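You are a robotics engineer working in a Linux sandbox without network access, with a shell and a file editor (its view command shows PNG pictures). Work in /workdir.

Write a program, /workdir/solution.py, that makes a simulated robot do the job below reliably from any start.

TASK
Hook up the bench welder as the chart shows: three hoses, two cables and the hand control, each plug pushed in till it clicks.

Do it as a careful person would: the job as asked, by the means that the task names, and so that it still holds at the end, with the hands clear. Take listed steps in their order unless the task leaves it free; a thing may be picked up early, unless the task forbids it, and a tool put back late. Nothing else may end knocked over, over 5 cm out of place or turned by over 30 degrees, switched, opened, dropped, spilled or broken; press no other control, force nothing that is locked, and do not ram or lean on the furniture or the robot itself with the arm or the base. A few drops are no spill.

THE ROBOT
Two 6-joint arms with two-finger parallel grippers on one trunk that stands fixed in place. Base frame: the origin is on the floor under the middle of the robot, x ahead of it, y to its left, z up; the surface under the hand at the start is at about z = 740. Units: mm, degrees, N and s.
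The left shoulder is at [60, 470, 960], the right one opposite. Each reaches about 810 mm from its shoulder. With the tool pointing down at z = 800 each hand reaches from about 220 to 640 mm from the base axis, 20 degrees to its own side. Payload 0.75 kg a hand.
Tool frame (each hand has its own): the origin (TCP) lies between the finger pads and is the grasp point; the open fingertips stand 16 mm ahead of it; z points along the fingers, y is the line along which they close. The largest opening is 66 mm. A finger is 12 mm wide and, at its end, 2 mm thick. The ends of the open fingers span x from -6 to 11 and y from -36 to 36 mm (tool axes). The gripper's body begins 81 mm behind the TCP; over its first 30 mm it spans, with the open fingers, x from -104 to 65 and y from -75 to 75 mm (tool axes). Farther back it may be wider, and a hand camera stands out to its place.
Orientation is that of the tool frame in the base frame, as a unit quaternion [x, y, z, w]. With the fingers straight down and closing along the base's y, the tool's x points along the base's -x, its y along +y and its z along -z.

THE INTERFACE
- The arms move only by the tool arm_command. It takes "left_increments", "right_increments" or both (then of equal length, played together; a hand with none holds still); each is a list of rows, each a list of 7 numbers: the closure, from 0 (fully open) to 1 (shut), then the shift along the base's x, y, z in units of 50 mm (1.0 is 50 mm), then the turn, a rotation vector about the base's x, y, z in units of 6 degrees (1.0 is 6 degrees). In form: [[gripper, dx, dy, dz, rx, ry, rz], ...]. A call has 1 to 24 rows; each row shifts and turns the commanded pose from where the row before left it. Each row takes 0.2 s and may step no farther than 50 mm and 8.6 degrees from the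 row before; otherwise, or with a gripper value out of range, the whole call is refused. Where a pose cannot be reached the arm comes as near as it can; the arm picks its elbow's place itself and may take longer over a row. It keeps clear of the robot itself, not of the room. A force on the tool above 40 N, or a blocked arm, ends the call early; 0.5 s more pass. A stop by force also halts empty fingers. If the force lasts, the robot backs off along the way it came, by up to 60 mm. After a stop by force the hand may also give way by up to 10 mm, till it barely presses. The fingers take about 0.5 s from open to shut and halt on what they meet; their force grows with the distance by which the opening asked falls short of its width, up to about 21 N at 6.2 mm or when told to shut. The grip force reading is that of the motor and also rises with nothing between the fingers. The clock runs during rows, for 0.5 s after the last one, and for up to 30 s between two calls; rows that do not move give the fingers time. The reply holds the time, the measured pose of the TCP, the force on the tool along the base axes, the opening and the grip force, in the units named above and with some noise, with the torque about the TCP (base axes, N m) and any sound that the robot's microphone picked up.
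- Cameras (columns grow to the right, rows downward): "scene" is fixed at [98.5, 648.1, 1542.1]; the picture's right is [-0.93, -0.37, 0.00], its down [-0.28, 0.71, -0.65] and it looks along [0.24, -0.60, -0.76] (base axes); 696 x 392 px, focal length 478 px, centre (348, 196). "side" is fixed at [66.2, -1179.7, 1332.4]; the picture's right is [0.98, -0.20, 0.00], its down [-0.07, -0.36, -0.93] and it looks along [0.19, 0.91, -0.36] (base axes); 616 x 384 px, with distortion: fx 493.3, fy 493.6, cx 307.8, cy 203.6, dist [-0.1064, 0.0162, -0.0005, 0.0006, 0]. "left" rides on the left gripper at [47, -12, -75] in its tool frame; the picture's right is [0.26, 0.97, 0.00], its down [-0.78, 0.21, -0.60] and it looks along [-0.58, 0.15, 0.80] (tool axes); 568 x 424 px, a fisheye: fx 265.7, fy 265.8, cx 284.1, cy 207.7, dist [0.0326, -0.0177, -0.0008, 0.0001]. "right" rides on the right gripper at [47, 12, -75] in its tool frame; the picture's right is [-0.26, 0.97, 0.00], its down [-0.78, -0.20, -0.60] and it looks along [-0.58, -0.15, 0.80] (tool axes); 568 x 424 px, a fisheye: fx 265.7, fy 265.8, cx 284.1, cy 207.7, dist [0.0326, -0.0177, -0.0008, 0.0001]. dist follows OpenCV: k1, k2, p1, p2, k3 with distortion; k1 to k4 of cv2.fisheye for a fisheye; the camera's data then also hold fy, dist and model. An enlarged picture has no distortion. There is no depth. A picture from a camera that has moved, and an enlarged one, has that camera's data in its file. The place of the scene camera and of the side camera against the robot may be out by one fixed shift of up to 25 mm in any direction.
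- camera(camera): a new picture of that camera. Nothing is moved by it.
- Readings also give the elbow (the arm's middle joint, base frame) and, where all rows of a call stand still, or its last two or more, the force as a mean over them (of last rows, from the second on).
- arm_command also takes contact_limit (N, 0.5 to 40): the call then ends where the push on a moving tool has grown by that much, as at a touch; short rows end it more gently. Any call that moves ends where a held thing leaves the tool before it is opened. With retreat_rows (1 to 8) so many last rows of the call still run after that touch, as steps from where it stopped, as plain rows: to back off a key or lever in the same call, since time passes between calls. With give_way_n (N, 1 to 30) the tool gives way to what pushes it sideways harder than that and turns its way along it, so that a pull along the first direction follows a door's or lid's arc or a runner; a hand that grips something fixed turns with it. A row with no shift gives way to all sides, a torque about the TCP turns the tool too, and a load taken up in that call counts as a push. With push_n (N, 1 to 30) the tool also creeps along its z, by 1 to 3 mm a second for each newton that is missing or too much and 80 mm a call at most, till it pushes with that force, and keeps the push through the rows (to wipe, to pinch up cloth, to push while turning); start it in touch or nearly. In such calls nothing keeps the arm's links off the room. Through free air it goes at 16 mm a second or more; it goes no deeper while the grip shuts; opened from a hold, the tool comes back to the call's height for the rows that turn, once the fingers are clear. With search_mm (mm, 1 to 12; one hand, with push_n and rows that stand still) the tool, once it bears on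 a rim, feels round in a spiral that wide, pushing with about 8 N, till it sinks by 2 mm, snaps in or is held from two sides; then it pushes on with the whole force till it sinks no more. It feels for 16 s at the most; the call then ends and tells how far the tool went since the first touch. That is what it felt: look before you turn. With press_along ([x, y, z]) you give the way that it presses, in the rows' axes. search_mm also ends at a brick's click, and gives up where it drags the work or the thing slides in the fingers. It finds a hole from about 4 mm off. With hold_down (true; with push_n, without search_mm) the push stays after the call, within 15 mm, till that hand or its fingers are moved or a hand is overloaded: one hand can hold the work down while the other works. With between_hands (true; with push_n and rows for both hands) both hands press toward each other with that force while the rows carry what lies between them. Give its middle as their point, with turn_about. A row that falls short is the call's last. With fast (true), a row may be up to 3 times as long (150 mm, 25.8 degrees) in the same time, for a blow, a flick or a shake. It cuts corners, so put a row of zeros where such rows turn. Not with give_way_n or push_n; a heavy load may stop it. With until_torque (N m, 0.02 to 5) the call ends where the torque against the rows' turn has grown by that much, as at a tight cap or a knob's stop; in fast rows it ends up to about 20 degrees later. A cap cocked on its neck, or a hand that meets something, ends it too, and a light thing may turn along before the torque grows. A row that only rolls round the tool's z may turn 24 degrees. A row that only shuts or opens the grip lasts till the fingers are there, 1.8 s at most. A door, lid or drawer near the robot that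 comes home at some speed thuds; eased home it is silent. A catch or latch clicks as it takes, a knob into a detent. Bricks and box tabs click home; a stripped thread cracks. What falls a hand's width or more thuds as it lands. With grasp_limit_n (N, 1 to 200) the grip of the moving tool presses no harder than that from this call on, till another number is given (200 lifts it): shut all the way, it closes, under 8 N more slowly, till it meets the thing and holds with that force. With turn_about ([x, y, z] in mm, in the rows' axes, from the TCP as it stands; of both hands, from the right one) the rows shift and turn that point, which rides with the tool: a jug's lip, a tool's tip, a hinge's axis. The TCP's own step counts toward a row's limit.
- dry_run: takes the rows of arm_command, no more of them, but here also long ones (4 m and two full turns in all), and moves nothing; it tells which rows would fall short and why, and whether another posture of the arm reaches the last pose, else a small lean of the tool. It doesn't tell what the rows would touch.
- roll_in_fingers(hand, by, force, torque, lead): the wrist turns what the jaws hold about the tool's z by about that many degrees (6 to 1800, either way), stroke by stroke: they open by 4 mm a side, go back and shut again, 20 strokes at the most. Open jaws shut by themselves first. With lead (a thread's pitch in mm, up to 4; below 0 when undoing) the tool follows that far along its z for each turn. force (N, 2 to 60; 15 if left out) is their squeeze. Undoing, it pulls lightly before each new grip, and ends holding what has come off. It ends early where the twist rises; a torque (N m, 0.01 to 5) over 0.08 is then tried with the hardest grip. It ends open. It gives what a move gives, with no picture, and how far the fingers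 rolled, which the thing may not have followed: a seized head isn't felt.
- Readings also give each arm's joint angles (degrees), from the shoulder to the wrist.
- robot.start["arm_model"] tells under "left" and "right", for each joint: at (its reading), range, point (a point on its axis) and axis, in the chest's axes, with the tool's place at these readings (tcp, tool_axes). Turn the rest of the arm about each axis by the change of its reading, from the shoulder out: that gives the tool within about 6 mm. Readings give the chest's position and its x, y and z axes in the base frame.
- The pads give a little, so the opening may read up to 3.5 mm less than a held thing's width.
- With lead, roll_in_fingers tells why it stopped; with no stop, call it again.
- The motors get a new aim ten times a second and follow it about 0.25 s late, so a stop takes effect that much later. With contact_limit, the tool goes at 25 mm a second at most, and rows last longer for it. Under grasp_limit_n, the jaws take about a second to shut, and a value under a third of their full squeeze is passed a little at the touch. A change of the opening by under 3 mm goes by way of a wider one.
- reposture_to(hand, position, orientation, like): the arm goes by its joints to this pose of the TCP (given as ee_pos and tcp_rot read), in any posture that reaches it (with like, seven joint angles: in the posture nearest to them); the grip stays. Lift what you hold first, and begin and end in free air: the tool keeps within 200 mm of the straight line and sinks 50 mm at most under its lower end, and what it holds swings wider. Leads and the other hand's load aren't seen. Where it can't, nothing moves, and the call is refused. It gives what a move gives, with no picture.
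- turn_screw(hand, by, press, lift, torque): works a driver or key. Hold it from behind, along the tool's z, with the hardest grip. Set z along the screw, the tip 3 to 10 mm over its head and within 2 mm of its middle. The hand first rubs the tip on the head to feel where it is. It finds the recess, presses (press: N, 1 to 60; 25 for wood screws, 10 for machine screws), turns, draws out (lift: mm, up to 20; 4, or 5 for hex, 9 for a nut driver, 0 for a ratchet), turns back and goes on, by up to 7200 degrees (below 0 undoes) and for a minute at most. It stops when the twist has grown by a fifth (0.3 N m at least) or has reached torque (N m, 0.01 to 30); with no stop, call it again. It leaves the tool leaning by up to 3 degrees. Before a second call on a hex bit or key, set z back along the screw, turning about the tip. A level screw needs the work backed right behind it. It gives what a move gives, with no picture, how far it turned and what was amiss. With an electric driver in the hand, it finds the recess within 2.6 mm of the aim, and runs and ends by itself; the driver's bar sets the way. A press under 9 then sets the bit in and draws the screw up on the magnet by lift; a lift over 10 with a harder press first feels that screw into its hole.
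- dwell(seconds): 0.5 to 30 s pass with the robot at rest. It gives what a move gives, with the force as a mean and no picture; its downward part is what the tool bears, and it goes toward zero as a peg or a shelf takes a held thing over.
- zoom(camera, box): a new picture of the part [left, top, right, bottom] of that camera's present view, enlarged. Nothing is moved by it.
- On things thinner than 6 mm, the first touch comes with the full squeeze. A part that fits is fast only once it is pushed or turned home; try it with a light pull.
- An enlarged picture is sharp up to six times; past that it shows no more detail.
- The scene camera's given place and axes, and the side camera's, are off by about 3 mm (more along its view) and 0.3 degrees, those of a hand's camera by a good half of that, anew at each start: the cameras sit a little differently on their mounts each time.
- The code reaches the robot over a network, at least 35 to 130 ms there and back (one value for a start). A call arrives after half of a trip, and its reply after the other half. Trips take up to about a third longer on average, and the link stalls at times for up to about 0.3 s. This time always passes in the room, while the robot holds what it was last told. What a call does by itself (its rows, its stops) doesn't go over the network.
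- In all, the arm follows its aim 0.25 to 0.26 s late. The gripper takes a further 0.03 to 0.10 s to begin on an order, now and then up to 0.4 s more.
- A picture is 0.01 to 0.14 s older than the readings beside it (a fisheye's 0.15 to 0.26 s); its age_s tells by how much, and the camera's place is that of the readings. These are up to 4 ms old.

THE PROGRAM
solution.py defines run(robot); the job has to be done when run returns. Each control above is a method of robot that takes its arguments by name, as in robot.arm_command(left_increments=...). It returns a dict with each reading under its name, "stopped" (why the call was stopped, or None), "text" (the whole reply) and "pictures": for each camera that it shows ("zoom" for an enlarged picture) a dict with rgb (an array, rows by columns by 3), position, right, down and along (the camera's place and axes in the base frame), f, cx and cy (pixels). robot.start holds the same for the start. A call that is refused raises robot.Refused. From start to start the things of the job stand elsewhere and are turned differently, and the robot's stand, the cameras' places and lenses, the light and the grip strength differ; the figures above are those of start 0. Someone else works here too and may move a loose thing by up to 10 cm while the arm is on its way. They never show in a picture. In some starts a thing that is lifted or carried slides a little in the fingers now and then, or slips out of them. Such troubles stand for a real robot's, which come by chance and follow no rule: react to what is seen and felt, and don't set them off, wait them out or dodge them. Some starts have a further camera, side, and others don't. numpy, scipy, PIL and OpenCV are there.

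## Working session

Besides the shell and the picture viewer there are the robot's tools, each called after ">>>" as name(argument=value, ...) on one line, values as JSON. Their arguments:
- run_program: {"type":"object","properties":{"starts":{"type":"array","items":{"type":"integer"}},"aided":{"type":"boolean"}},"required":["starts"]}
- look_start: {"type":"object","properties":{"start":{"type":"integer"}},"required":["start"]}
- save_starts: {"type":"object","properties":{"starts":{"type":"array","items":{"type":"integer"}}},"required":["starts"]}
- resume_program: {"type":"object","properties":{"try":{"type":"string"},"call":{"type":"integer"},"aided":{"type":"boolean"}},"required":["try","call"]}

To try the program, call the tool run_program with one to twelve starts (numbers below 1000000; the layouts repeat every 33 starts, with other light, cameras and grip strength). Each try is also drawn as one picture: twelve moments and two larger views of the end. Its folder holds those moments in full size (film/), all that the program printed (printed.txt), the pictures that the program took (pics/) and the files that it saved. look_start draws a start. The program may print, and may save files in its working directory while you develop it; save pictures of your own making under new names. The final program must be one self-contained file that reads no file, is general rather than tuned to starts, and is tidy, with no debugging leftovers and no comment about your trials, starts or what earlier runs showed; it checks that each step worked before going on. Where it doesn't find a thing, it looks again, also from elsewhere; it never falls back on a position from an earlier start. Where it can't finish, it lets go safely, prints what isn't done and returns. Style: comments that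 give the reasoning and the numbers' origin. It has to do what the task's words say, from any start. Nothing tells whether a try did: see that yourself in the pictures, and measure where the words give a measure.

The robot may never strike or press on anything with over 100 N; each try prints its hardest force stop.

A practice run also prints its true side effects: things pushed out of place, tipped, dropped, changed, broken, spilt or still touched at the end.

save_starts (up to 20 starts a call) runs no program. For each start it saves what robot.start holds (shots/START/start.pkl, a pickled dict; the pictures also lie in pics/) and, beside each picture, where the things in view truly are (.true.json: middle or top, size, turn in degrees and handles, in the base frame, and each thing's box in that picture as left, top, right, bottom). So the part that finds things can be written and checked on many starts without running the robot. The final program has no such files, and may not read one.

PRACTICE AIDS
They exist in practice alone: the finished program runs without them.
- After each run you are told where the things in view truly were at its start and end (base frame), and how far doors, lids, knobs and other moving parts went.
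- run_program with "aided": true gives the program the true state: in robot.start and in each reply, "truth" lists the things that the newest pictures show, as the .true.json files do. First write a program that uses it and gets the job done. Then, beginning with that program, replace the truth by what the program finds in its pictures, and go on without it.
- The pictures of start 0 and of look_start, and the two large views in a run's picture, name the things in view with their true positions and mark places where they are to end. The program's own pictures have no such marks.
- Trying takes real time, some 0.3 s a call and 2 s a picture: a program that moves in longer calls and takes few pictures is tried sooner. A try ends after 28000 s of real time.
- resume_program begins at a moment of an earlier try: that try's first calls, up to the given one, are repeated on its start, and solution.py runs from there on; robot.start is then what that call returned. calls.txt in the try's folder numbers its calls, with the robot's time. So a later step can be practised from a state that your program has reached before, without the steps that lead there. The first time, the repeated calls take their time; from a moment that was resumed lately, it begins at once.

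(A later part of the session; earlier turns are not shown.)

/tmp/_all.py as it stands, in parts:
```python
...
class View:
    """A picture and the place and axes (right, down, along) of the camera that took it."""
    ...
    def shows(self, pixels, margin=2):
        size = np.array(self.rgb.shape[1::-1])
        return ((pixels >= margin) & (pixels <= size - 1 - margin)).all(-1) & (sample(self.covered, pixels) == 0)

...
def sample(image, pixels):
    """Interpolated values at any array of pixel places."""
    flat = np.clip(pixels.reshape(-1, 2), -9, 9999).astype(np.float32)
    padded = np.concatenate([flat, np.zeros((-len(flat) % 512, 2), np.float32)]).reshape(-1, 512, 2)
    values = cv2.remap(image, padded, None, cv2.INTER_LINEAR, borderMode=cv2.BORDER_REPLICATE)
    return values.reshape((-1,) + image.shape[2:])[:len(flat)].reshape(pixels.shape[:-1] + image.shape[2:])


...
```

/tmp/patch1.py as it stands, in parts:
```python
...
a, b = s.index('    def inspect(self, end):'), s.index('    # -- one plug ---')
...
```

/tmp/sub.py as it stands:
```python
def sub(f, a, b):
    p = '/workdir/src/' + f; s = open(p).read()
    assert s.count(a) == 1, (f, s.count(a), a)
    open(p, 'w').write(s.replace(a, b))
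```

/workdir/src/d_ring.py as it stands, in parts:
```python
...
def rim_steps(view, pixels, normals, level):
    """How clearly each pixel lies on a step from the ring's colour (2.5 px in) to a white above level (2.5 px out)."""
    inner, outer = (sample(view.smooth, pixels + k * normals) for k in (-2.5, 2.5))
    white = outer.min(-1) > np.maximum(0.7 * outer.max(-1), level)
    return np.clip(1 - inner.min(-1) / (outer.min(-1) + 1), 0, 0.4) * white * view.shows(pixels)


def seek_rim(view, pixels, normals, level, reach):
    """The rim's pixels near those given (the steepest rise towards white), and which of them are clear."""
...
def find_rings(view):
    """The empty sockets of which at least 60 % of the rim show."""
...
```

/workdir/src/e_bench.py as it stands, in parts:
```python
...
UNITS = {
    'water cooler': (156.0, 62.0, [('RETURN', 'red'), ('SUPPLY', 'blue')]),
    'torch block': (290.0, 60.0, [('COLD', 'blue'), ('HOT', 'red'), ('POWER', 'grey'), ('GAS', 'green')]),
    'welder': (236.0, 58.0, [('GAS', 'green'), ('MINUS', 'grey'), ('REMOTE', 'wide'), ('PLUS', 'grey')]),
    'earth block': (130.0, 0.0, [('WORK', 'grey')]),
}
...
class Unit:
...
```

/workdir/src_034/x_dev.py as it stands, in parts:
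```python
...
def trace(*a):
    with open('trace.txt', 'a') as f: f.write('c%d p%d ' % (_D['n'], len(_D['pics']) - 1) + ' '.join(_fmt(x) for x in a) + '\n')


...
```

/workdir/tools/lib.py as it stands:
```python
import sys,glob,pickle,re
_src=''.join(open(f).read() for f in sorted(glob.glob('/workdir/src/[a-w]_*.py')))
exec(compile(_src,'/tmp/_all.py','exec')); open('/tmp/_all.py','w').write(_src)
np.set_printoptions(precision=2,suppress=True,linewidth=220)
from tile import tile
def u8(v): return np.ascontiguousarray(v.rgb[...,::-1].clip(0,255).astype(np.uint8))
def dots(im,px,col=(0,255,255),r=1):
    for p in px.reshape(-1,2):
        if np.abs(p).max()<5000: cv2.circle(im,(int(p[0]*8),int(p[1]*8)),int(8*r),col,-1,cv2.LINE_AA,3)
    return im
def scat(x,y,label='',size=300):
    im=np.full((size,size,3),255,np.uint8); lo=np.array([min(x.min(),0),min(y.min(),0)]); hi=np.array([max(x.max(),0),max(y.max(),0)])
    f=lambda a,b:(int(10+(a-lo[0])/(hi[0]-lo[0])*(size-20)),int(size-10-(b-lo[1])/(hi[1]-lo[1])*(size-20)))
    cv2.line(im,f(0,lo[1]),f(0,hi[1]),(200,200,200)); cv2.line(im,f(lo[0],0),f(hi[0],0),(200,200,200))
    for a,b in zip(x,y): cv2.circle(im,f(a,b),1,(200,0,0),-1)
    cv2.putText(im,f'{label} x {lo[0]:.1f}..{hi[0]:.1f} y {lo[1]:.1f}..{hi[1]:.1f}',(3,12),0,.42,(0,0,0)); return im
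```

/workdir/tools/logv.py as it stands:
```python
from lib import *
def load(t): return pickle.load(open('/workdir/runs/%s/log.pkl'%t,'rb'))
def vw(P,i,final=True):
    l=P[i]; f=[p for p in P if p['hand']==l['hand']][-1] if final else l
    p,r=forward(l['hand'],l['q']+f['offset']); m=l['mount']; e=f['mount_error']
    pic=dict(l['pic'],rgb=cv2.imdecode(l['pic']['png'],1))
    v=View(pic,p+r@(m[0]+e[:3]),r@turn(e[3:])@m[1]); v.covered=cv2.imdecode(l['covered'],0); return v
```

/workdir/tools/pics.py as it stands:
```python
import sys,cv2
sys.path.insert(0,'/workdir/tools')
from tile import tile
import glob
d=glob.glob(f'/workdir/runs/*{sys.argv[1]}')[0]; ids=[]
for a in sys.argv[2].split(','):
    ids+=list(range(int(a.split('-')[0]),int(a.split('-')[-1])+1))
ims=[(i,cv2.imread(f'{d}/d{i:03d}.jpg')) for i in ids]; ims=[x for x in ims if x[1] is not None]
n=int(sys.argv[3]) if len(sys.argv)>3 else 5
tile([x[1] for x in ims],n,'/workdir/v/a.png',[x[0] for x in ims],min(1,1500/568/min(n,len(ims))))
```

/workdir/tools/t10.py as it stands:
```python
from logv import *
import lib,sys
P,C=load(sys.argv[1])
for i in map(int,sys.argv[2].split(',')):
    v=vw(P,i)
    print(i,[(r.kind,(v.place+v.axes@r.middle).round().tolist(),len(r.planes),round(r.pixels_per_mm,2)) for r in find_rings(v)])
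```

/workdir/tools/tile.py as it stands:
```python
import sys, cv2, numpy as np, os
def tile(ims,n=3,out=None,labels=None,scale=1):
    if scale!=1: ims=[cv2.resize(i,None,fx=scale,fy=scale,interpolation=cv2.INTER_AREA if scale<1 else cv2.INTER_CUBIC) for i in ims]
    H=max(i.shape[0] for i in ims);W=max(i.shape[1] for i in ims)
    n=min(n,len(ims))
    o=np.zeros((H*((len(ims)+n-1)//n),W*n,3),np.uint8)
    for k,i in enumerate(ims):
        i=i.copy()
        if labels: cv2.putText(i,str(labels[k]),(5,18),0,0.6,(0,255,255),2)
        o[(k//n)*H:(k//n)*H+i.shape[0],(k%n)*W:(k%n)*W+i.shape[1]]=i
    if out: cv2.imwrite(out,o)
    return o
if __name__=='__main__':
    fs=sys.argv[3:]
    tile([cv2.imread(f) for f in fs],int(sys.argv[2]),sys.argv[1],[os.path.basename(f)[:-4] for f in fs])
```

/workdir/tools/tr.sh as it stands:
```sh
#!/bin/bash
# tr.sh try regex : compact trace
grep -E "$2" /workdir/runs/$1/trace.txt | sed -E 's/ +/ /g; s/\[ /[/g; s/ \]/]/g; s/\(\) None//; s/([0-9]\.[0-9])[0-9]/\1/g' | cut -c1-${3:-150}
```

>>> run_program(starts=[336,369,330,331,332,333,334,335,337,338,339,340])

```text
start 336: the program ran to its end; ended at 846 s after 434 calls; force stops 0; side effects: none; picture: runs/040_start336/film.png
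truly, at the start (base frame, mm): blue hose middle [281.0, 292.0, 744.0]; blue plug middle [338.0, 378.0, 748.0], turned -73.0 degrees; blue plug middle [377.0, 254.0, 748.0], turned -73.0 degrees; red hose middle [280.0, 326.0, 744.0]; red plug middle [386.0, 462.0, 748.0], turned -85.0 degrees; red plug middle [409.0, 211.0, 748.0], turned -85.0 degrees; green hose middle [338.0, 72.0, 744.0]; green plug middle [428.0, 104.0, 747.0], turned -106.0 degrees; green plug middle [397.0, -4.0, 747.0], turned -106.0 degrees; black cable middle [337.0, 55.0, 744.0]; black plug middle [457.0, 168.0, 751.0], turned -91.0 degrees; black plug middle [452.0, -63.0, 751.0], turned -91.0 degrees; yellow cable middle [300.0, -203.0, 747.0]; yellow plug middle [361.0, -112.0, 751.0], turned -88.0 degrees; yellow plug middle [366.0, -250.0, 751.0], turned -88.0 degrees; grey lead middle [329.0, -161.0, 745.0]
truly, at the end (base frame, mm): blue hose middle [469.0, 322.0, 789.0]; blue plug middle [583.0, 371.0, 795.0], turned -71.0 degrees; blue plug middle [507.0, 264.0, 795.0], turned -89.0 degrees; red hose middle [416.0, 314.0, 769.0]; red plug middle [562.0, 429.0, 795.0], turned -70.0 degrees; red plug middle [506.0, 205.0, 795.0], turned -89.0 degrees; green hose middle [433.0, 29.0, 790.0]; green plug middle [509.0, 85.0, 795.0], turned -90.0 degrees; green plug middle [513.0, -31.0, 795.0], turned -96.0 degrees; black cable middle [386.0, 34.0, 778.0]; black plug middle [503.0, 145.0, 795.0], turned -90.0 degrees; black plug middle [502.0, -88.0, 795.0], turned -96.0 degrees; yellow cable middle [431.0, -287.0, 789.0]; yellow plug middle [489.0, -204.0, 795.0], turned -95.0 degrees; yellow plug middle [502.0, -340.0, 795.0], turned -90.0 degrees; grey lead middle [376.0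, -167.0, 767.0]
All eleven plugs have clicked and are still in.

start 369: the program ran to its end; ended at 875 s after 428 calls; force stops 0; side effects: none; picture: runs/040_start369/film.png
truly, at the start (base frame, mm): blue hose middle [281.0, 292.0, 744.0]; blue plug middle [338.0, 378.0, 748.0], turned -73.0 degrees; blue plug middle [377.0, 254.0, 748.0], turned -73.0 degrees; red hose middle [280.0, 326.0, 744.0]; red plug middle [386.0, 462.0, 748.0], turned -85.0 degrees; red plug middle [409.0, 211.0, 748.0], turned -85.0 degrees; green hose middle [338.0, 72.0, 744.0]; green plug middle [428.0, 104.0, 747.0], turned -106.0 degrees; green plug middle [397.0, -4.0, 747.0], turned -106.0 degrees; black cable middle [337.0, 56.0, 744.0]; black plug middle [457.0, 168.0, 751.0], turned -91.0 degrees; black plug middle [452.0, -63.0, 751.0], turned -91.0 degrees; yellow cable middle [300.0, -202.0, 747.0]; yellow plug middle [361.0, -112.0, 751.0], turned -88.0 degrees; yellow plug middle [366.0, -250.0, 751.0], turned -88.0 degrees; grey lead middle [329.0, -161.0, 745.0]
truly, at the end (base frame, mm): blue hose middle [469.0, 323.0, 792.0]; blue plug middle [583.0, 371.0, 795.0], turned -71.0 degrees; blue plug middle [507.0, 265.0, 795.0], turned -90.0 degrees; red hose middle [417.0, 314.0, 767.0]; red plug middle [562.0, 430.0, 795.0], turned -70.0 degrees; red plug middle [507.0, 205.0, 795.0], turned -90.0 degrees; green hose middle [433.0, 29.0, 790.0]; green plug middle [508.0, 85.0, 795.0], turned -90.0 degrees; green plug middle [513.0, -31.0, 795.0], turned -96.0 degrees; black cable middle [385.0, 34.0, 778.0]; black plug middle [503.0, 145.0, 795.0], turned -90.0 degrees; black plug middle [502.0, -88.0, 795.0], turned -96.0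 degrees; yellow cable middle [431.0, -287.0, 789.0]; yellow plug middle [488.0, -203.0, 795.0], turned -96.0 degrees; yellow plug middle [503.0, -340.0, 795.0], turned -90.0 degrees; grey lead middle [377.0, -167.0, 768.0]
All eleven plugs have clicked and are still in.

start 330: the program ran to its end; ended at 664 s after 385 calls; force stops 0; side effects: none; picture: runs/040_start330/film.png
truly, at the start (base frame, mm): blue hose middle [330.0, 251.0, 744.0]; blue plug middle [395.0, 331.0, 748.0], turned -78.0 degrees; blue plug middle [422.0, 203.0, 748.0], turned -78.0 degrees; red hose middle [271.0, 234.0, 744.0]; red plug middle [356.0, 385.0, 748.0], turned -76.0 degrees; red plug middle [416.0, 140.0, 748.0], turned -76.0 degrees; green hose middle [314.0, -15.0, 744.0]; green plug middle [392.0, 41.0, 747.0], turned -91.0 degrees; green plug middle [391.0, -72.0, 747.0], turned -91.0 degrees; black cable middle [239.0, -51.0, 744.0]; black plug middle [336.0, 82.0, 751.0], turned -80.0 degrees; black plug middle [374.0, -145.0, 751.0], turned -80.0 degrees; yellow cable middle [299.0, -366.0, 745.0]; yellow plug middle [360.0, -278.0, 751.0], turned -75.0 degrees; yellow plug middle [396.0, -411.0, 751.0], turned -75.0 degrees; grey lead middle [252.0, -236.0, 745.0]
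truly, at the end (base frame, mm): blue hose middle [375.0, 282.0, 791.0]; blue plug middle [450.0, 349.0, 795.0], turned -92.0 degrees; blue plug middle [457.0, 215.0, 795.0], turned -90.0 degrees; red hose middle [339.0, 284.0, 774.0]; red plug middle [452.0, 411.0, 795.0], turned -91.0 degrees; red plug middle [457.0, 155.0, 795.0], turned -90.0 degrees; green hose middle [377.0, -16.0, 791.0]; green plug middle [458.0, 35.0, 795.0], turned -90.0 degrees; green plug middle [452.0, -78.0, 795.0], turned -97.0 degrees; black cable middle [329.0, -11.0, 778.0]; black plug middle [453.0, 95.0, 795.0], turned -90.0 degrees; black plug middle [439.0, -134.0, 795.0], turned -97.0 degrees; yellow cable middle [359.0, -318.0, 788.0]; yellow plug middle [424.0, -250.0, 795.0], turned -97.0 degrees; yellow plug middle [453.0, -390.0, 795.0], turned -90.0 degrees; grey lead middle [319.0, -227.0, 768.0]
All eleven plugs have clicked and are still in.

start 331: the program ran to its end; ended at 831 s after 420 calls; force stops 0; side effects: none; picture: runs/040_start331/film.png
truly, at the start (base frame, mm): blue hose middle [338.0, 297.0, 744.0]; blue plug middle [394.0, 383.0, 748.0], turned -72.0 degrees; blue plug middle [433.0, 259.0, 748.0], turned -72.0 degrees; red hose middle [257.0, 337.0, 744.0]; red plug middle [377.0, 460.0, 748.0], turned -91.0 degrees; red plug middle [373.0, 208.0, 748.0], turned -91.0 degrees; green hose middle [391.0, 88.0, 744.0]; green plug middle [468.0, 145.0, 747.0], turned -90.0 degrees; green plug middle [468.0, 32.0, 747.0], turned -90.0 degrees; black cable middle [287.0, -26.0, 744.0]; black plug middle [342.0, 129.0, 751.0], turned -64.0 degrees; black plug middle [443.0, -78.0, 751.0], turned -64.0 degrees; yellow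 cable middle [290.0, -252.0, 745.0]; yellow plug middle [359.0, -178.0, 751.0], turned -95.0 degrees; yellow plug middle [348.0, -316.0, 751.0], turned -94.0 degrees; grey lead middle [333.0, -149.0, 745.0]
truly, at the end (base frame, mm): blue hose middle [429.0, 330.0, 792.0]; blue plug middle [513.0, 397.0, 795.0], turned -85.0 degrees; blue plug middle [506.0, 265.0, 795.0], turned -91.0 degrees; red hose middle [391.0, 329.0, 774.0]; red plug middle [507.0, 458.0, 795.0], turned -84.0 degrees; red plug middle [507.0, 205.0, 795.0], turned -91.0 degrees; green hose middle [433.0, 33.0, 791.0]; green plug middle [508.0, 85.0, 795.0], turned -90.0 degrees; green plug middle [515.0, -21.0, 795.0], turned -94.0 degrees; black cable middle [386.0, 36.0, 779.0]; black plug middle [503.0, 145.0, 795.0], turned -90.0 degrees; black plug middle [506.0, -79.0, 795.0], turned -94.0 degrees; yellow cable middle [437.0, -274.0, 790.0]; yellow plug middle [497.0, -194.0, 795.0], turned -94.0 degrees; yellow plug middle [503.0, -339.0, 795.0], turned -91.0 degrees; grey lead middle [381.0, -157.0, 769.0]
All eleven plugs have clicked and are still in.

start 332: the program ran to its end; ended at 767 s after 410 calls; force stops 0; side effects: none; picture: runs/040_start332/film.png
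truly, at the start (base frame, mm): blue hose middle [401.0, 435.0, 744.0]; blue plug middle [504.0, 438.0, 748.0], turned -127.0 degrees; blue plug middle [425.0, 335.0, 748.0], turned -127.0 degrees; red hose middle [319.0, 367.0, 744.0]; red plug middle [431.0, 498.0, 748.0], turned -87.0 degrees; red plug middle [443.0, 246.0, 748.0], turned -87.0 degrees; green hose middle [416.0, 139.0, 744.0]; green plug middle [512.0, 169.0, 747.0], turned -112.0 degrees; green plug middle [469.0, 64.0, 747.0], turned -112.0 degrees; black cable middle [333.0, 42.0, 744.0]; black plug middle [412.0, 187.0, 751.0], turned -73.0 degrees; black plug middle [479.0, -35.0, 751.0], turned -73.0 degrees; yellow cable middle [409.0, -242.0, 745.0]; yellow plug middle [497.0, -180.0, 751.0], turned -95.0 degrees; yellow plug middle [485.0, -318.0, 751.0], turned -95.0 degrees; grey lead middle [376.0, -97.0, 745.0]
truly, at the end (base frame, mm): blue hose middle [477.0, 377.0, 790.0]; blue plug middle [559.0, 440.0, 795.0], turned -86.0 degrees; blue plug middle [556.0, 315.0, 795.0], turned -90.0 degrees; red hose middle [440.0, 377.0, 770.0]; red plug middle [556.0, 502.0, 795.0], turned -86.0 degrees; red plug middle [556.0, 255.0, 795.0], turned -90.0 degrees; green hose middle [488.0, 70.0, 789.0]; green plug middle [558.0, 135.0, 795.0], turned -90.0 degrees; green plug middle [572.0, 22.0, 795.0], turned -92.0 degrees; black cable middle [442.0, 81.0, 778.0]; black plug middle [553.0, 195.0, 795.0], turned -90.0 degrees; black plug middle [565.0, -35.0, 795.0], turned -92.0 degrees; yellow cable middle [475.0, -217.0, 788.0]; yellow plug middle [559.0, -151.0, 795.0], turned -93.0 degrees; yellow plug middle [553.0, -290.0, 795.0], turned -90.0 degrees; grey lead middle [441.0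, -113.0, 769.0]
All eleven plugs have clicked and are still in.

start 333: the program ran to its end; ended at 722 s after 404 calls; force stops 0; side effects: none; picture: runs/040_start333/film.png
truly, at the start (base frame, mm): blue hose middle [385.0, 199.0, 750.0]; blue plug middle [457.0, 270.0, 748.0], turned -84.0 degrees; blue plug middle [472.0, 141.0, 748.0], turned -84.0 degrees; red hose middle [245.0, 298.0, 744.0]; red plug middle [365.0, 422.0, 748.0], turned -91.0 degrees; red plug middle [361.0, 170.0, 748.0], turned -91.0 degrees; green hose middle [326.0, 19.0, 744.0]; green plug middle [411.0, 63.0, 747.0], turned -99.0 degrees; green plug middle [394.0, -49.0, 747.0], turned -99.0 degrees; black cable middle [272.0, -8.0, 744.0]; black plug middle [363.0, 128.0, 751.0], turned -78.0 degrees; black plug middle [410.0, -98.0, 751.0], turned -78.0 degrees; yellow cable middle [345.0, -260.0, 745.0]; yellow plug middle [425.0, -189.0, 751.0], turned -88.0 degrees; yellow plug middle [429.0, -327.0, 751.0], turned -88.0 degrees; grey lead middle [321.0, -151.0, 745.0]
truly, at the end (base frame, mm): blue hose middle [452.0, 328.0, 796.0]; blue plug middle [555.0, 385.0, 795.0], turned -76.0 degrees; blue plug middle [507.0, 265.0, 795.0], turned -90.0 degrees; red hose middle [405.0, 321.0, 771.0]; red plug middle [539.0, 445.0, 795.0], turned -75.0 degrees; red plug middle [507.0, 205.0, 795.0], turned -90.0 degrees; green hose middle [427.0, 31.0, 790.0]; green plug middle [508.0, 85.0, 795.0], turned -90.0 degrees; green plug middle [501.0, -33.0, 795.0], turned -97.0 degrees; black cable middle [380.0, 35.0, 777.0]; black plug middle [503.0, 145.0, 795.0], turned -90.0 degrees; black plug middle [489.0, -90.0, 794.0], turned -97.0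 degrees; yellow cable middle [408.0, -271.0, 788.0]; yellow plug middle [474.0, -205.0, 795.0], turned -97.0 degrees; yellow plug middle [503.0, -340.0, 795.0], turned -90.0 degrees; grey lead middle [362.0, -162.0, 768.0]
All eleven plugs have clicked and are still in.

start 334: the program ran to its end; ended at 731 s after 387 calls; force stops 0; side effects: none; picture: runs/040_start334/film.png
truly, at the start (base frame, mm): blue hose middle [390.0, 214.0, 744.0]; blue plug middle [477.0, 269.0, 748.0], turned -97.0 degrees; blue plug middle [461.0, 140.0, 748.0], turned -97.0 degrees; red hose middle [388.0, 205.0, 744.0]; red plug middle [483.0, 348.0, 748.0], turned -80.0 degrees; red plug middle [525.0, 100.0, 748.0], turned -80.0 degrees; green hose middle [388.0, -79.0, 744.0]; green plug middle [451.0, -7.0, 747.0], turned -78.0 degrees; green plug middle [475.0, -117.0, 747.0], turned -78.0 degrees; black cable middle [333.0, -30.0, 744.0]; black plug middle [475.0, 53.0, 751.0], turned -104.0 degrees; black plug middle [418.0, -171.0, 751.0], turned -104.0 degrees; yellow cable middle [362.0, -420.0, 745.0]; yellow plug middle [412.0, -325.0, 751.0], turned -68.0 degrees; yellow plug middle [464.0, -453.0, 751.0], turned -68.0 degrees; grey lead middle [367.0, -249.0, 745.0]
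truly, at the end (base frame, mm): blue hose middle [495.0, 229.0, 791.0]; blue plug middle [593.0, 286.0, 795.0], turned -84.0 degrees; blue plug middle [557.0, 165.0, 795.0], turned -90.0 degrees; red hose middle [455.0, 227.0, 772.0]; red plug middle [586.0, 348.0, 795.0], turned -84.0 degrees; red plug middle [557.0, 105.0, 795.0], turned -90.0 degrees; green hose middle [479.0, -71.0, 790.0]; green plug middle [558.0, -15.0, 795.0], turned -90.0 degrees; green plug middle [554.0, -136.0, 795.0], turned -97.0 degrees; black cable middle [431.0, -66.0, 779.0]; black plug middle [553.0, 45.0, 795.0], turned -90.0 degrees; black plug middle [541.0, -193.0, 795.0], turned -97.0 degrees; yellow cable middle [459.0, -373.0, 788.0]; yellow plug middle [527.0, -308.0, 795.0], turned -97.0 degrees; yellow plug middle [553.0, -440.0, 795.0], turned -90.0 degrees; grey lead middle [413.0, -263.0, 768.0]
All eleven plugs have clicked and are still in.

start 335: the program ran to its end; ended at 702 s after 379 calls; force stops 0; side effects: none; picture: runs/040_start335/film.png
truly, at the start (base frame, mm): blue hose middle [370.0, 261.0, 744.0]; blue plug middle [457.0, 315.0, 748.0], turned -98.0 degrees; blue plug middle [440.0, 186.0, 748.0], turned -96.0 degrees; red hose middle [380.0, 224.0, 744.0]; red plug middle [479.0, 365.0, 748.0], turned -81.0 degrees; red plug middle [516.0, 115.0, 748.0], turned -82.0 degrees; green hose middle [384.0, -74.0, 744.0]; green plug middle [445.0, 0.0, 747.0], turned -76.0 degrees; green plug middle [472.0, -110.0, 747.0], turned -76.0 degrees; black cable middle [336.0, -67.0, 744.0]; black plug middle [457.0, 45.0, 751.0], turned -92.0 degrees; black plug middle [450.0, -186.0, 751.0], turned -92.0 degrees; yellow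 cable middle [376.0, -422.0, 745.0]; yellow plug middle [432.0, -331.0, 751.0], turned -72.0 degrees; yellow plug middle [475.0, -462.0, 751.0], turned -72.0 degrees; grey lead middle [361.0, -235.0, 745.0]
truly, at the end (base frame, mm): blue hose middle [478.0, 225.0, 790.0]; blue plug middle [561.0, 286.0, 795.0], turned -88.0 degrees; blue plug middle [557.0, 165.0, 795.0], turned -90.0 degrees; red hose middle [441.0, 226.0, 771.0]; red plug middle [559.0, 348.0, 795.0], turned -88.0 degrees; red plug middle [557.0, 105.0, 795.0], turned -90.0 degrees; green hose middle [470.0, -70.0, 791.0]; green plug middle [558.0, -15.0, 795.0], turned -90.0 degrees; green plug middle [534.0, -135.0, 795.0], turned -92.0 degrees; black cable middle [425.0, -67.0, 778.0]; black plug middle [553.0, 45.0, 795.0], turned -90.0 degrees; black plug middle [527.0, -192.0, 794.0], turned -92.0 degrees; yellow cable middle [456.0, -377.0, 788.0]; yellow plug middle [523.0, -308.0, 795.0], turned -92.0 degrees; yellow plug middle [553.0, -440.0, 795.0], turned -90.0 degrees; grey lead middle [404.0, -257.0, 768.0]
All eleven plugs have clicked and are still in.

start 337: the program ran to its end; ended at 753 s after 398 calls; force stops 0; side effects: none; picture: runs/040_start337/film.png
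truly, at the start (base frame, mm): blue hose middle [353.0, 258.0, 744.0]; blue plug middle [385.0, 356.0, 748.0], turned -57.0 degrees; blue plug middle [455.0, 247.0, 748.0], turned -57.0 degrees; red hose middle [334.0, 268.0, 744.0]; red plug middle [438.0, 406.0, 748.0], turned -84.0 degrees; red plug middle [465.0, 155.0, 748.0], turned -84.0 degrees; green hose middle [353.0, -48.0, 744.0]; green plug middle [422.0, 19.0, 747.0], turned -83.0 degrees; green plug middle [437.0, -93.0, 747.0], turned -83.0 degrees; black cable middle [274.0, -20.0, 744.0]; black plug middle [394.0, 92.0, 751.0], turned -92.0 degrees; black plug middle [388.0, -139.0, 751.0], turned -92.0 degrees; yellow cable middle [304.0, -316.0, 745.0]; yellow plug middle [375.0, -233.0, 751.0], turned -83.0 degrees; yellow plug middle [392.0, -370.0, 751.0], turned -83.0 degrees; grey lead middle [336.0, -187.0, 745.0]
truly, at the end (base frame, mm): blue hose middle [413.0, 276.0, 791.0]; blue plug middle [477.0, 349.0, 795.0], turned -87.0 degrees; blue plug middle [507.0, 215.0, 795.0], turned -90.0 degrees; red hose middle [375.0, 277.0, 773.0]; red plug middle [473.0, 410.0, 795.0], turned -87.0 degrees; red plug middle [507.0, 155.0, 795.0], turned -91.0 degrees; green hose middle [436.0, -18.0, 790.0]; green plug middle [508.0, 35.0, 795.0], turned -91.0 degrees; green plug middle [519.0, -73.0, 795.0], turned -95.0 degrees; black cable middle [388.0, -13.0, 777.0]; black plug middle [503.0, 95.0, 795.0], turned -91.0 degrees; black plug middle [507.0, -130.0, 794.0], turned -95.0 degrees; yellow cable middle [420.0, -319.0, 788.0]; yellow plug middle [495.0, -246.0, 795.0], turned -95.0 degrees; yellow plug middle [503.0, -390.0, 795.0], turned -91.0 degrees; grey lead middle [381.0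, -200.0, 768.0]
All eleven plugs have clicked and are still in.

start 338: the program ran to its end; ended at 744 s after 392 calls; force stops 0; side effects: none; picture: runs/040_start338/film.png
truly, at the start (base frame, mm): blue hose middle [259.0, 367.0, 744.0]; blue plug middle [343.0, 425.0, 748.0], turned -95.0 degrees; blue plug middle [333.0, 295.0, 748.0], turned -95.0 degrees; red hose middle [248.0, 389.0, 744.0]; red plug middle [389.0, 488.0, 748.0], turned -102.0 degrees; red plug middle [337.0, 241.0, 748.0], turned -102.0 degrees; green hose middle [259.0, 81.0, 744.0]; green plug middle [334.0, 136.0, 747.0], turned -92.0 degrees; green plug middle [339.0, 30.0, 747.0], turned -87.0 degrees; black cable middle [269.0, 75.0, 745.0]; black plug middle [385.0, 195.0, 751.0], turned -85.0 degrees; black plug middle [389.0, -34.0, 751.0], turned -87.0 degrees; yellow cable middle [272.0, -210.0, 745.0]; yellow plug middle [371.0, -192.0, 751.0], turned -117.0 degrees; yellow plug middle [308.0, -315.0, 751.0], turned -117.0 degrees; grey lead middle [285.0, -101.0, 745.0]
truly, at the end (base frame, mm): blue hose middle [380.0, 371.0, 791.0]; blue plug middle [466.0, 435.0, 795.0], turned -80.0 degrees; blue plug middle [456.0, 315.0, 795.0], turned -90.0 degrees; red hose middle [338.0, 368.0, 771.0]; red plug middle [455.0, 496.0, 795.0], turned -80.0 degrees; red plug middle [457.0, 255.0, 795.0], turned -90.0 degrees; green hose middle [381.0, 79.0, 790.0]; green plug middle [458.0, 135.0, 795.0], turned -90.0 degrees; green plug middle [459.0, 23.0, 795.0], turned -88.0 degrees; black cable middle [338.0, 80.0, 779.0]; black plug middle [453.0, 195.0, 795.0], turned -90.0 degrees; black plug middle [455.0, -35.0, 795.0], turned -88.0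 degrees; yellow cable middle [375.0, -212.0, 789.0]; yellow plug middle [457.0, -150.0, 795.0], turned -89.0 degrees; yellow plug middle [453.0, -290.0, 795.0], turned -90.0 degrees; grey lead middle [336.0, -115.0, 769.0]
All eleven plugs have clicked and are still in.

start 339: the program ran to its end; ended at 722 s after 405 calls; force stops 0; side effects: none; picture: runs/040_start339/film.png
truly, at the start (base frame, mm): blue hose middle [359.0, 271.0, 744.0]; blue plug middle [424.0, 350.0, 748.0], turned -79.0 degrees; blue plug middle [450.0, 223.0, 748.0], turned -79.0 degrees; red hose middle [313.0, 285.0, 744.0]; red plug middle [416.0, 423.0, 748.0], turned -84.0 degrees; red plug middle [444.0, 173.0, 748.0], turned -84.0 degrees; green hose middle [362.0, -42.0, 744.0]; green plug middle [397.0, 48.0, 747.0], turned -57.0 degrees; green plug middle [458.0, -47.0, 747.0], turned -57.0 degrees; black cable middle [303.0, 10.0, 744.0]; black plug middle [428.0, 116.0, 751.0], turned -94.0 degrees; black plug middle [411.0, -114.0, 751.0], turned -94.0 degrees; yellow cable middle [307.0, -279.0, 745.0]; yellow plug middle [408.0, -248.0, 751.0], turned -116.0 degrees; yellow plug middle [349.0, -372.0, 751.0], turned -115.0 degrees; grey lead middle [345.0, -171.0, 745.0]
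truly, at the end (base frame, mm): blue hose middle [415.0, 275.0, 791.0]; blue plug middle [481.0, 344.0, 795.0], turned -88.0 degrees; blue plug middle [507.0, 215.0, 795.0], turned -90.0 degrees; red hose middle [378.0, 276.0, 772.0]; red plug middle [480.0, 406.0, 795.0], turned -89.0 degrees; red plug middle [507.0, 155.0, 795.0], turned -89.0 degrees; green hose middle [428.0, -17.0, 791.0]; green plug middle [508.0, 35.0, 795.0], turned -91.0 degrees; green plug middle [504.0, -74.0, 795.0], turned -91.0 degrees; black cable middle [383.0, -15.0, 777.0]; black plug middle [503.0, 95.0, 795.0], turned -90.0 degrees; black plug middle [497.0, -132.0, 794.0], turned -91.0 degrees; yellow cable middle [310.0, -280.0, 745.0]; yellow plug middle [413.0, -249.0, 751.0], turned -115.0 degrees; yellow plug middle [349.0, -373.0, 751.0], turned -115.0 degrees; grey lead middle [374.0, -190.0, 768.0]
Not done: the yellow plug is not in the welder's PLUS socket: a socket of this lead was not found.
Not done: the yellow plug is not in the earth block's WORK socket: a socket of this lead was not found.

start 340: the program ran to its end; ended at 734 s after 390 calls; force stops 0; side effects: none; picture: runs/040_start340/film.png
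truly, at the start (base frame, mm): blue hose middle [336.0, 345.0, 744.0]; blue plug middle [408.0, 418.0, 748.0], turned -84.0 degrees; blue plug middle [422.0, 289.0, 748.0], turned -84.0 degrees; red hose middle [332.0, 346.0, 744.0]; red plug middle [440.0, 480.0, 748.0], turned -86.0 degrees; red plug middle [459.0, 229.0, 748.0], turned -86.0 degrees; green hose middle [395.0, 27.0, 744.0]; green plug middle [459.0, 97.0, 747.0], turned -79.0 degrees; green plug middle [481.0, -14.0, 747.0], turned -79.0 degrees; black cable middle [274.0, 40.0, 744.0]; black plug middle [391.0, 156.0, 751.0], turned -90.0 degrees; black plug middle [393.0, -75.0, 751.0], turned -90.0 degrees; yellow cable middle [334.0, -279.0, 745.0]; yellow plug middle [428.0, -228.0, 751.0], turned -102.0 degrees; yellow plug middle [400.0, -363.0, 751.0], turned -102.0 degrees; grey lead middle [307.0, -157.0, 745.0]
truly, at the end (base frame, mm): blue hose middle [436.0, 330.0, 792.0]; blue plug middle [526.0, 390.0, 795.0], turned -88.0 degrees; blue plug middle [507.0, 265.0, 795.0], turned -90.0 degrees; red hose middle [400.0, 331.0, 771.0]; red plug middle [524.0, 452.0, 795.0], turned -88.0 degrees; red plug middle [507.0, 205.0, 795.0], turned -90.0 degrees; green hose middle [434.0, 26.0, 791.0]; green plug middle [508.0, 85.0, 795.0], turned -90.0 degrees; green plug middle [514.0, -31.0, 795.0], turned -89.0 degrees; black cable middle [391.0, 28.0, 779.0]; black plug middle [503.0, 145.0, 795.0], turned -90.0 degrees; black plug middle [510.0, -89.0, 795.0], turned -89.0 degrees; yellow cable middle [424.0, -271.0, 788.0]; yellow plug middle [509.0, -205.0, 795.0], turned -90.0 degrees; yellow plug middle [503.0, -340.0, 795.0], turned -90.0 degrees; grey lead middle [391.0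, -174.0, 768.0]
All eleven plugs have clicked and are still in.
```

```bash
cd /workdir && tools/tr.sh 040_start339 'bench|SETBACK' 300; python3 tools/pics.py 040_start339 6-9,18-21 4; cd tools; python3 t10.py 040_start339 6,7,8,9,18,19,20,21 | sed 's/np.float64//g'
```

```text
c29 p11 bench ([499.7 375.0 1.1] [526.2 124.4 -0.1] [519.3 -160.9 -1.1] None) (([0.3 0.2 -0.1 -1.3 -1.2 1.0] [1.5 -0.4 0.2 -0.0 -0.0 -0.]) ([0.3 0.6 -1.0 -2.4 0.1 -2.6] [-0.3 0.3 -0.3 -0.0 -0.0 -0.0]))
c55 p23 bench ([499.1 375.3 1.2] [526.0 124.8 -0.0] [519.1 -160.6 -1.1] None) (([0.2 0.2 -0.1 -1.3 -1.3 1.0] [1.4 -1.1 -0.2 -0.0 -0.0 0.0]) ([0.4 0.6 -0.9 -2.5 0.1 -2.5] [-0.5 0.3 -0.4 -0.0 -0. -0.0]))
c346 p74 SETBACK the pin does not find the hole
6 []
7 []
8 [('grey', [517.0, -248.0, 795.0], 72, (1.71)), ('wide', [520.0, -189.0, 795.0], 72, (1.67))]
9 [('green', [526.0, 36.0, 795.0], 46, (1.33)), ('green', [524.0, -72.0, 794.0], 60, (1.57)), ('grey', [520.0, -131.0, 795.0], 58, (1.68)), ('grey', [517.0, -248.0, 795.0], 44, (1.7)), ('wide', [518.0, -190.0, 795.0], 52, (1.73))]
18 []
19 []
20 [('wide', [521.0, -189.0, 795.0], 67, (1.39))]
21 [('grey', [518.0, -248.0, 795.0], 56, (1.76)), ('wide', [519.0, -190.0, 795.0], 69, (1.74)), ('grey', [521.0, -131.0, 795.0], 51, (1.65)), ('green', [525.0, -72.0, 794.0], 72, (1.5))]
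```

View /workdir/v/a.png

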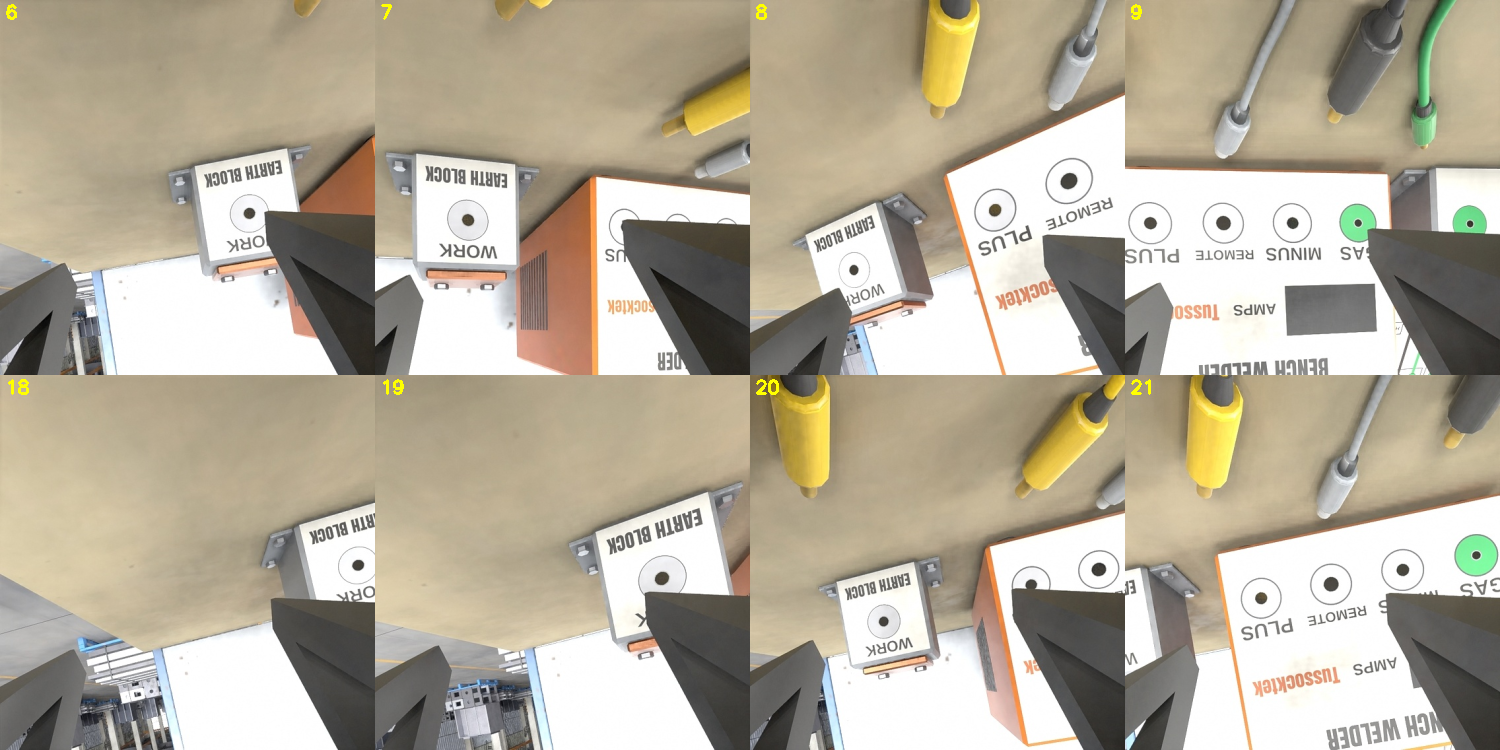

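```bash
cd /workdir/tools && cat > t12.py <<'E'
from logv import *
P,C=load('040_start339')
ims=[]
for i,c in ((7,(468-375,219)),(8,(854-750,270)),(20,(883-750,621-375)),(19,(662-375,578-375)),(9,(1150-1125,223))):
    v=vw(P,i); c=np.array(c)*568/375
    print(i,np.round(sample(v.smooth,c+np.outer(np.arange(14,44),[0.0,-1.0])).min(-1)).astype(int))
    x,y=c.astype(int); im=cv2.copyMakeBorder(u8(v),60,60,60,60,0)[y+10:y+110,x+10:x+110]; ims.append(cv2.resize(im,None,fx=3,fy=3,interpolation=cv2.INTER_NEAREST))
cv2.imwrite('/workdir/v/a.png',np.hstack(ims))
E
python3 t12.py
```

```text
7 [232 233 233 234 235 234 233 233 233 233 233 233 233 230 203 172 210 246 254 254 254 254 255 255 255 255 255 255 254 255]
8 [255 254 254 254 255 255 255 255 254 254 254 253 230 190 230 252 254 255 254 254 255 255 255 255 255 254 254 255 255 255]
20 [228 229 229 229 229 228 228 226 226 223 201 186 218 247 254 254 254 254 255 254 254 254 253 251 249 247 245 244 243 244]
19 [233 233 232 232 233 234 235 236 236 237 239 240 240 240 240 240 240 240 234 200 175 206 244 254 254 254 255 255 255 254]
9 [254 255 255 254 254 254 255 255 255 255 254 255 255 255 254 245 204 146 165 232 254 254 254 254 254 254 255 255 255 255]
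```

View /workdir/v/a.png

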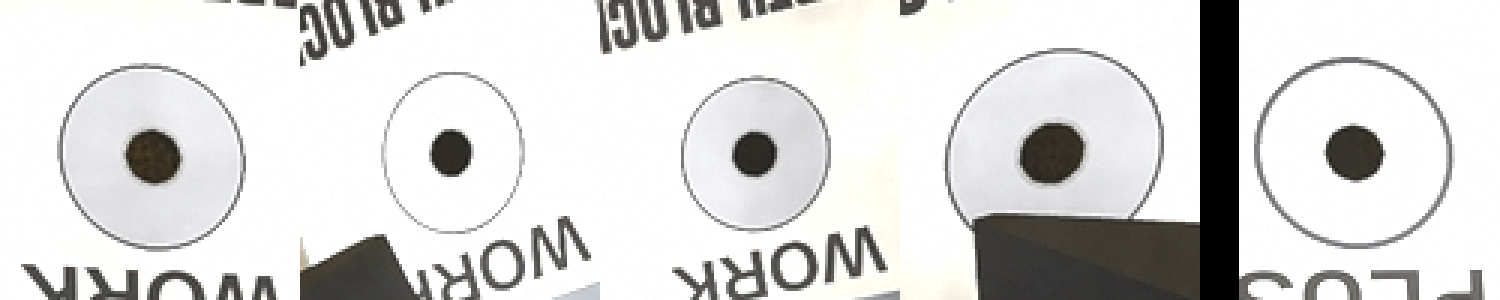

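```bash
cd /workdir && cp -r src /tmp/src_040 && cat > /tmp/patch10.py <<'E'
from sub import sub
sub('d_ring.py', '''    """How clearly each pixel lies on a step from the ring's colour (2.5 px in) to a white above level (2.5 px out)."""
    inner, outer = (sample(view.smooth, pixels + k * normals) for k in (-2.5, 2.5))
    white = outer.min(-1) > np.maximum(0.7 * outer.max(-1), level)
    return np.clip(1 - inner.min(-1) / (outer.min(-1) + 1), 0, 0.4) * white * view.shows(pixels)
''', '''    """How clearly each pixel lies on a step from the ring's colour (2.5 px in) to a white above level (2.5 px out).

    In bright light a grey ring is as white as the panel, and only its thin, dark border (1 px in) shows."""
    inner, border, outer = (sample(view.smooth, pixels + k * normals) for k in (-2.5, -1.0, 2.5))
    white = outer.min(-1) > np.maximum(0.7 * outer.max(-1), level)
    return np.clip(1 - np.minimum(inner, border).min(-1) / (outer.min(-1) + 1), 0, 0.4) * white * view.shows(pixels)
''')
E
cd /tmp && python3 patch10.py && cd /workdir/tools && cat > t13.py <<'E'
from logv import *
import lib,sys,collections,time
def alter(v,mode):
    rgb=v.rgb/255; rng=np.random.default_rng(1)
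    if mode=='bright': rgb=rgb*1.3
    if mode=='dark': rgb=rgb*0.55+rng.normal(0,0.012,rgb.shape)
    if mode=='blur': rgb=cv2.GaussianBlur(rgb,(0,0),1.0)
    if mode=='brightblur': rgb=cv2.GaussianBlur(np.clip(rgb*1.3,0,1),(0,0),0.8)
    if mode=='cast': rgb=rgb*[1.1,1,0.85]
    if mode=='cast2': rgb=rgb*[0.87,1,1.12]
    w=View(dict(rgb=(255*rgb).clip(0,255).round(),f=v.f,cx=v.centre[0]+.5,cy=v.centre[1]+.5),v.place,v.axes); w.covered=v.covered; return w
def sockets(t):
    line=[l for l in open('/workdir/runs/%s/trace.txt'%t) if 'bench' in l][-1]
    poses=re.findall(r'\[(.*?)\]|None',line.split('bench')[1])[:4]; out=[]
    for (n,row),p in zip(UNITS.items(),poses):
        u=Unit(n,*row); u.pose=np.array(p.split(),float) if p else {'w':np.array([583.,405,20]),'e':np.array([526.,-340,0])}[n[0]]; out+=u.sockets
    return out
if __name__=='__main__':
  for t in sys.argv[2:]:
    P,C=load(t); S=sockets(t)
    for mode in sys.argv[1].split(','):
        cnt=collections.Counter(); bad=[]
        for i in range(12):
            v=alter(vw(P,i),mode)
            for r in find_rings(v):
                p=v.place+v.axes@r.middle
                if abs(p[2]-795)>45: continue
                s=min(S,key=lambda s:np.linalg.norm((s.place-p)*[.5,1,1]))
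                if np.linalg.norm((s.place-p)*[.5,1,1])<28 and s.kind==r.kind: cnt[s]+=1
                else: bad.append((i,r.kind,s.label))
        print(t,mode.ljust(10),[cnt[s] for s in S],sum(cnt.values()),bad,flush=True)
E
(timeout 560 python3 t13.py none,bright,brightblur,dark 040_start339 040_start330 040_start332 040_start336 > /tmp/o1.txt &
timeout 560 python3 t13.py none,bright,brightblur,dark 040_start334 040_start337 040_start340 039_start352 > /tmp/o2.txt; wait); cat /tmp/o1.txt /tmp/o2.txt
```

```text
040_start339 none       [3, 3, 4, 2, 3, 5, 3, 3, 4, 2, 0] 32 [(6, 'grey', 'WORK'), (7, 'grey', 'WORK'), (8, 'grey', 'WORK')]
040_start339 bright     [3, 3, 4, 2, 2, 5, 3, 3, 4, 2, 0] 31 [(7, 'grey', 'WORK')]
040_start339 brightblur [3, 3, 4, 2, 2, 5, 3, 3, 3, 2, 0] 30 [(10, 'grey', 'REMOTE')]
040_start339 dark       [3, 3, 4, 2, 3, 5, 3, 3, 4, 2, 0] 32 [(6, 'grey', 'WORK'), (7, 'grey', 'WORK'), (8, 'grey', 'WORK')]
040_start330 none       [3, 3, 4, 3, 3, 4, 4, 3, 3, 2, 3] 35 []
040_start330 bright     [3, 3, 4, 3, 3, 4, 4, 3, 3, 2, 3] 35 []
040_start330 brightblur [3, 3, 4, 3, 3, 4, 4, 3, 3, 2, 3] 35 []
040_start330 dark       [3, 3, 4, 3, 3, 4, 4, 3, 3, 2, 3] 35 []
040_start332 none       [1, 3, 2, 3, 3, 3, 2, 3, 3, 4, 2] 29 []
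040_start332 bright     [1, 3, 2, 4, 3, 3, 2, 3, 1, 4, 0] 26 [(5, 'grey', 'REMOTE'), (9, 'grey', 'REMOTE')]
040_start332 brightblur [1, 3, 2, 4, 3, 3, 2, 3, 0, 4, 0] 25 [(5, 'grey', 'REMOTE'), (9, 'grey', 'REMOTE'), (10, 'grey', 'REMOTE')]
040_start332 dark       [1, 3, 2, 4, 3, 3, 2, 3, 3, 4, 2] 30 []
040_start336 none       [3, 2, 2, 4, 3, 4, 6, 4, 4, 4, 3] 39 []
040_start336 bright     [3, 2, 2, 4, 3, 4, 6, 4, 4, 4, 3] 39 []
040_start336 brightblur [3, 2, 2, 4, 3, 4, 6, 4, 4, 4, 1] 37 []
040_start336 dark       [3, 2, 1, 4, 3, 4, 6, 4, 4, 4, 3] 38 []
040_start334 none       [3, 4, 4, 3, 3, 3, 3, 4, 3, 3, 3] 36 []
040_start334 bright     [3, 4, 4, 3, 3, 3, 3, 4, 3, 3, 3] 36 []
040_start334 brightblur [3, 4, 4, 3, 3, 3, 3, 4, 3, 3, 3] 36 []
040_start334 dark       [3, 4, 4, 3, 3, 3, 3, 4, 3, 3, 3] 36 []
040_start337 none       [3, 3, 4, 2, 4, 4, 3, 3, 4, 2, 2] 34 []
040_start337 bright     [3, 3, 4, 2, 4, 4, 3, 3, 4, 2, 1] 33 []
040_start337 brightblur [3, 3, 4, 2, 4, 4, 3, 3, 4, 2, 1] 33 []
040_start337 dark       [3, 3, 4, 2, 4, 4, 3, 3, 4, 2, 2] 34 []
040_start340 none       [3, 2, 3, 4, 2, 4, 5, 3, 3, 4, 3] 36 []
040_start340 bright     [3, 2, 3, 4, 2, 4, 5, 3, 3, 4, 3] 36 []
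040_start340 brightblur [3, 2, 3, 4, 2, 4, 5, 3, 3, 4, 3] 36 []
040_start340 dark       [3, 2, 3, 4, 2, 4, 5, 3, 3, 4, 3] 36 []
039_start352 none       [2, 3, 3, 5, 3, 4, 6, 4, 3, 5, 3] 41 []
039_start352 bright     [2, 3, 3, 5, 3, 4, 6, 4, 3, 5, 3] 41 []
039_start352 brightblur [2, 3, 3, 5, 3, 4, 6, 4, 3, 5, 2] 40 []
039_start352 dark       [2, 3, 3, 5, 3, 4, 5, 4, 3, 5, 3] 40 []
```

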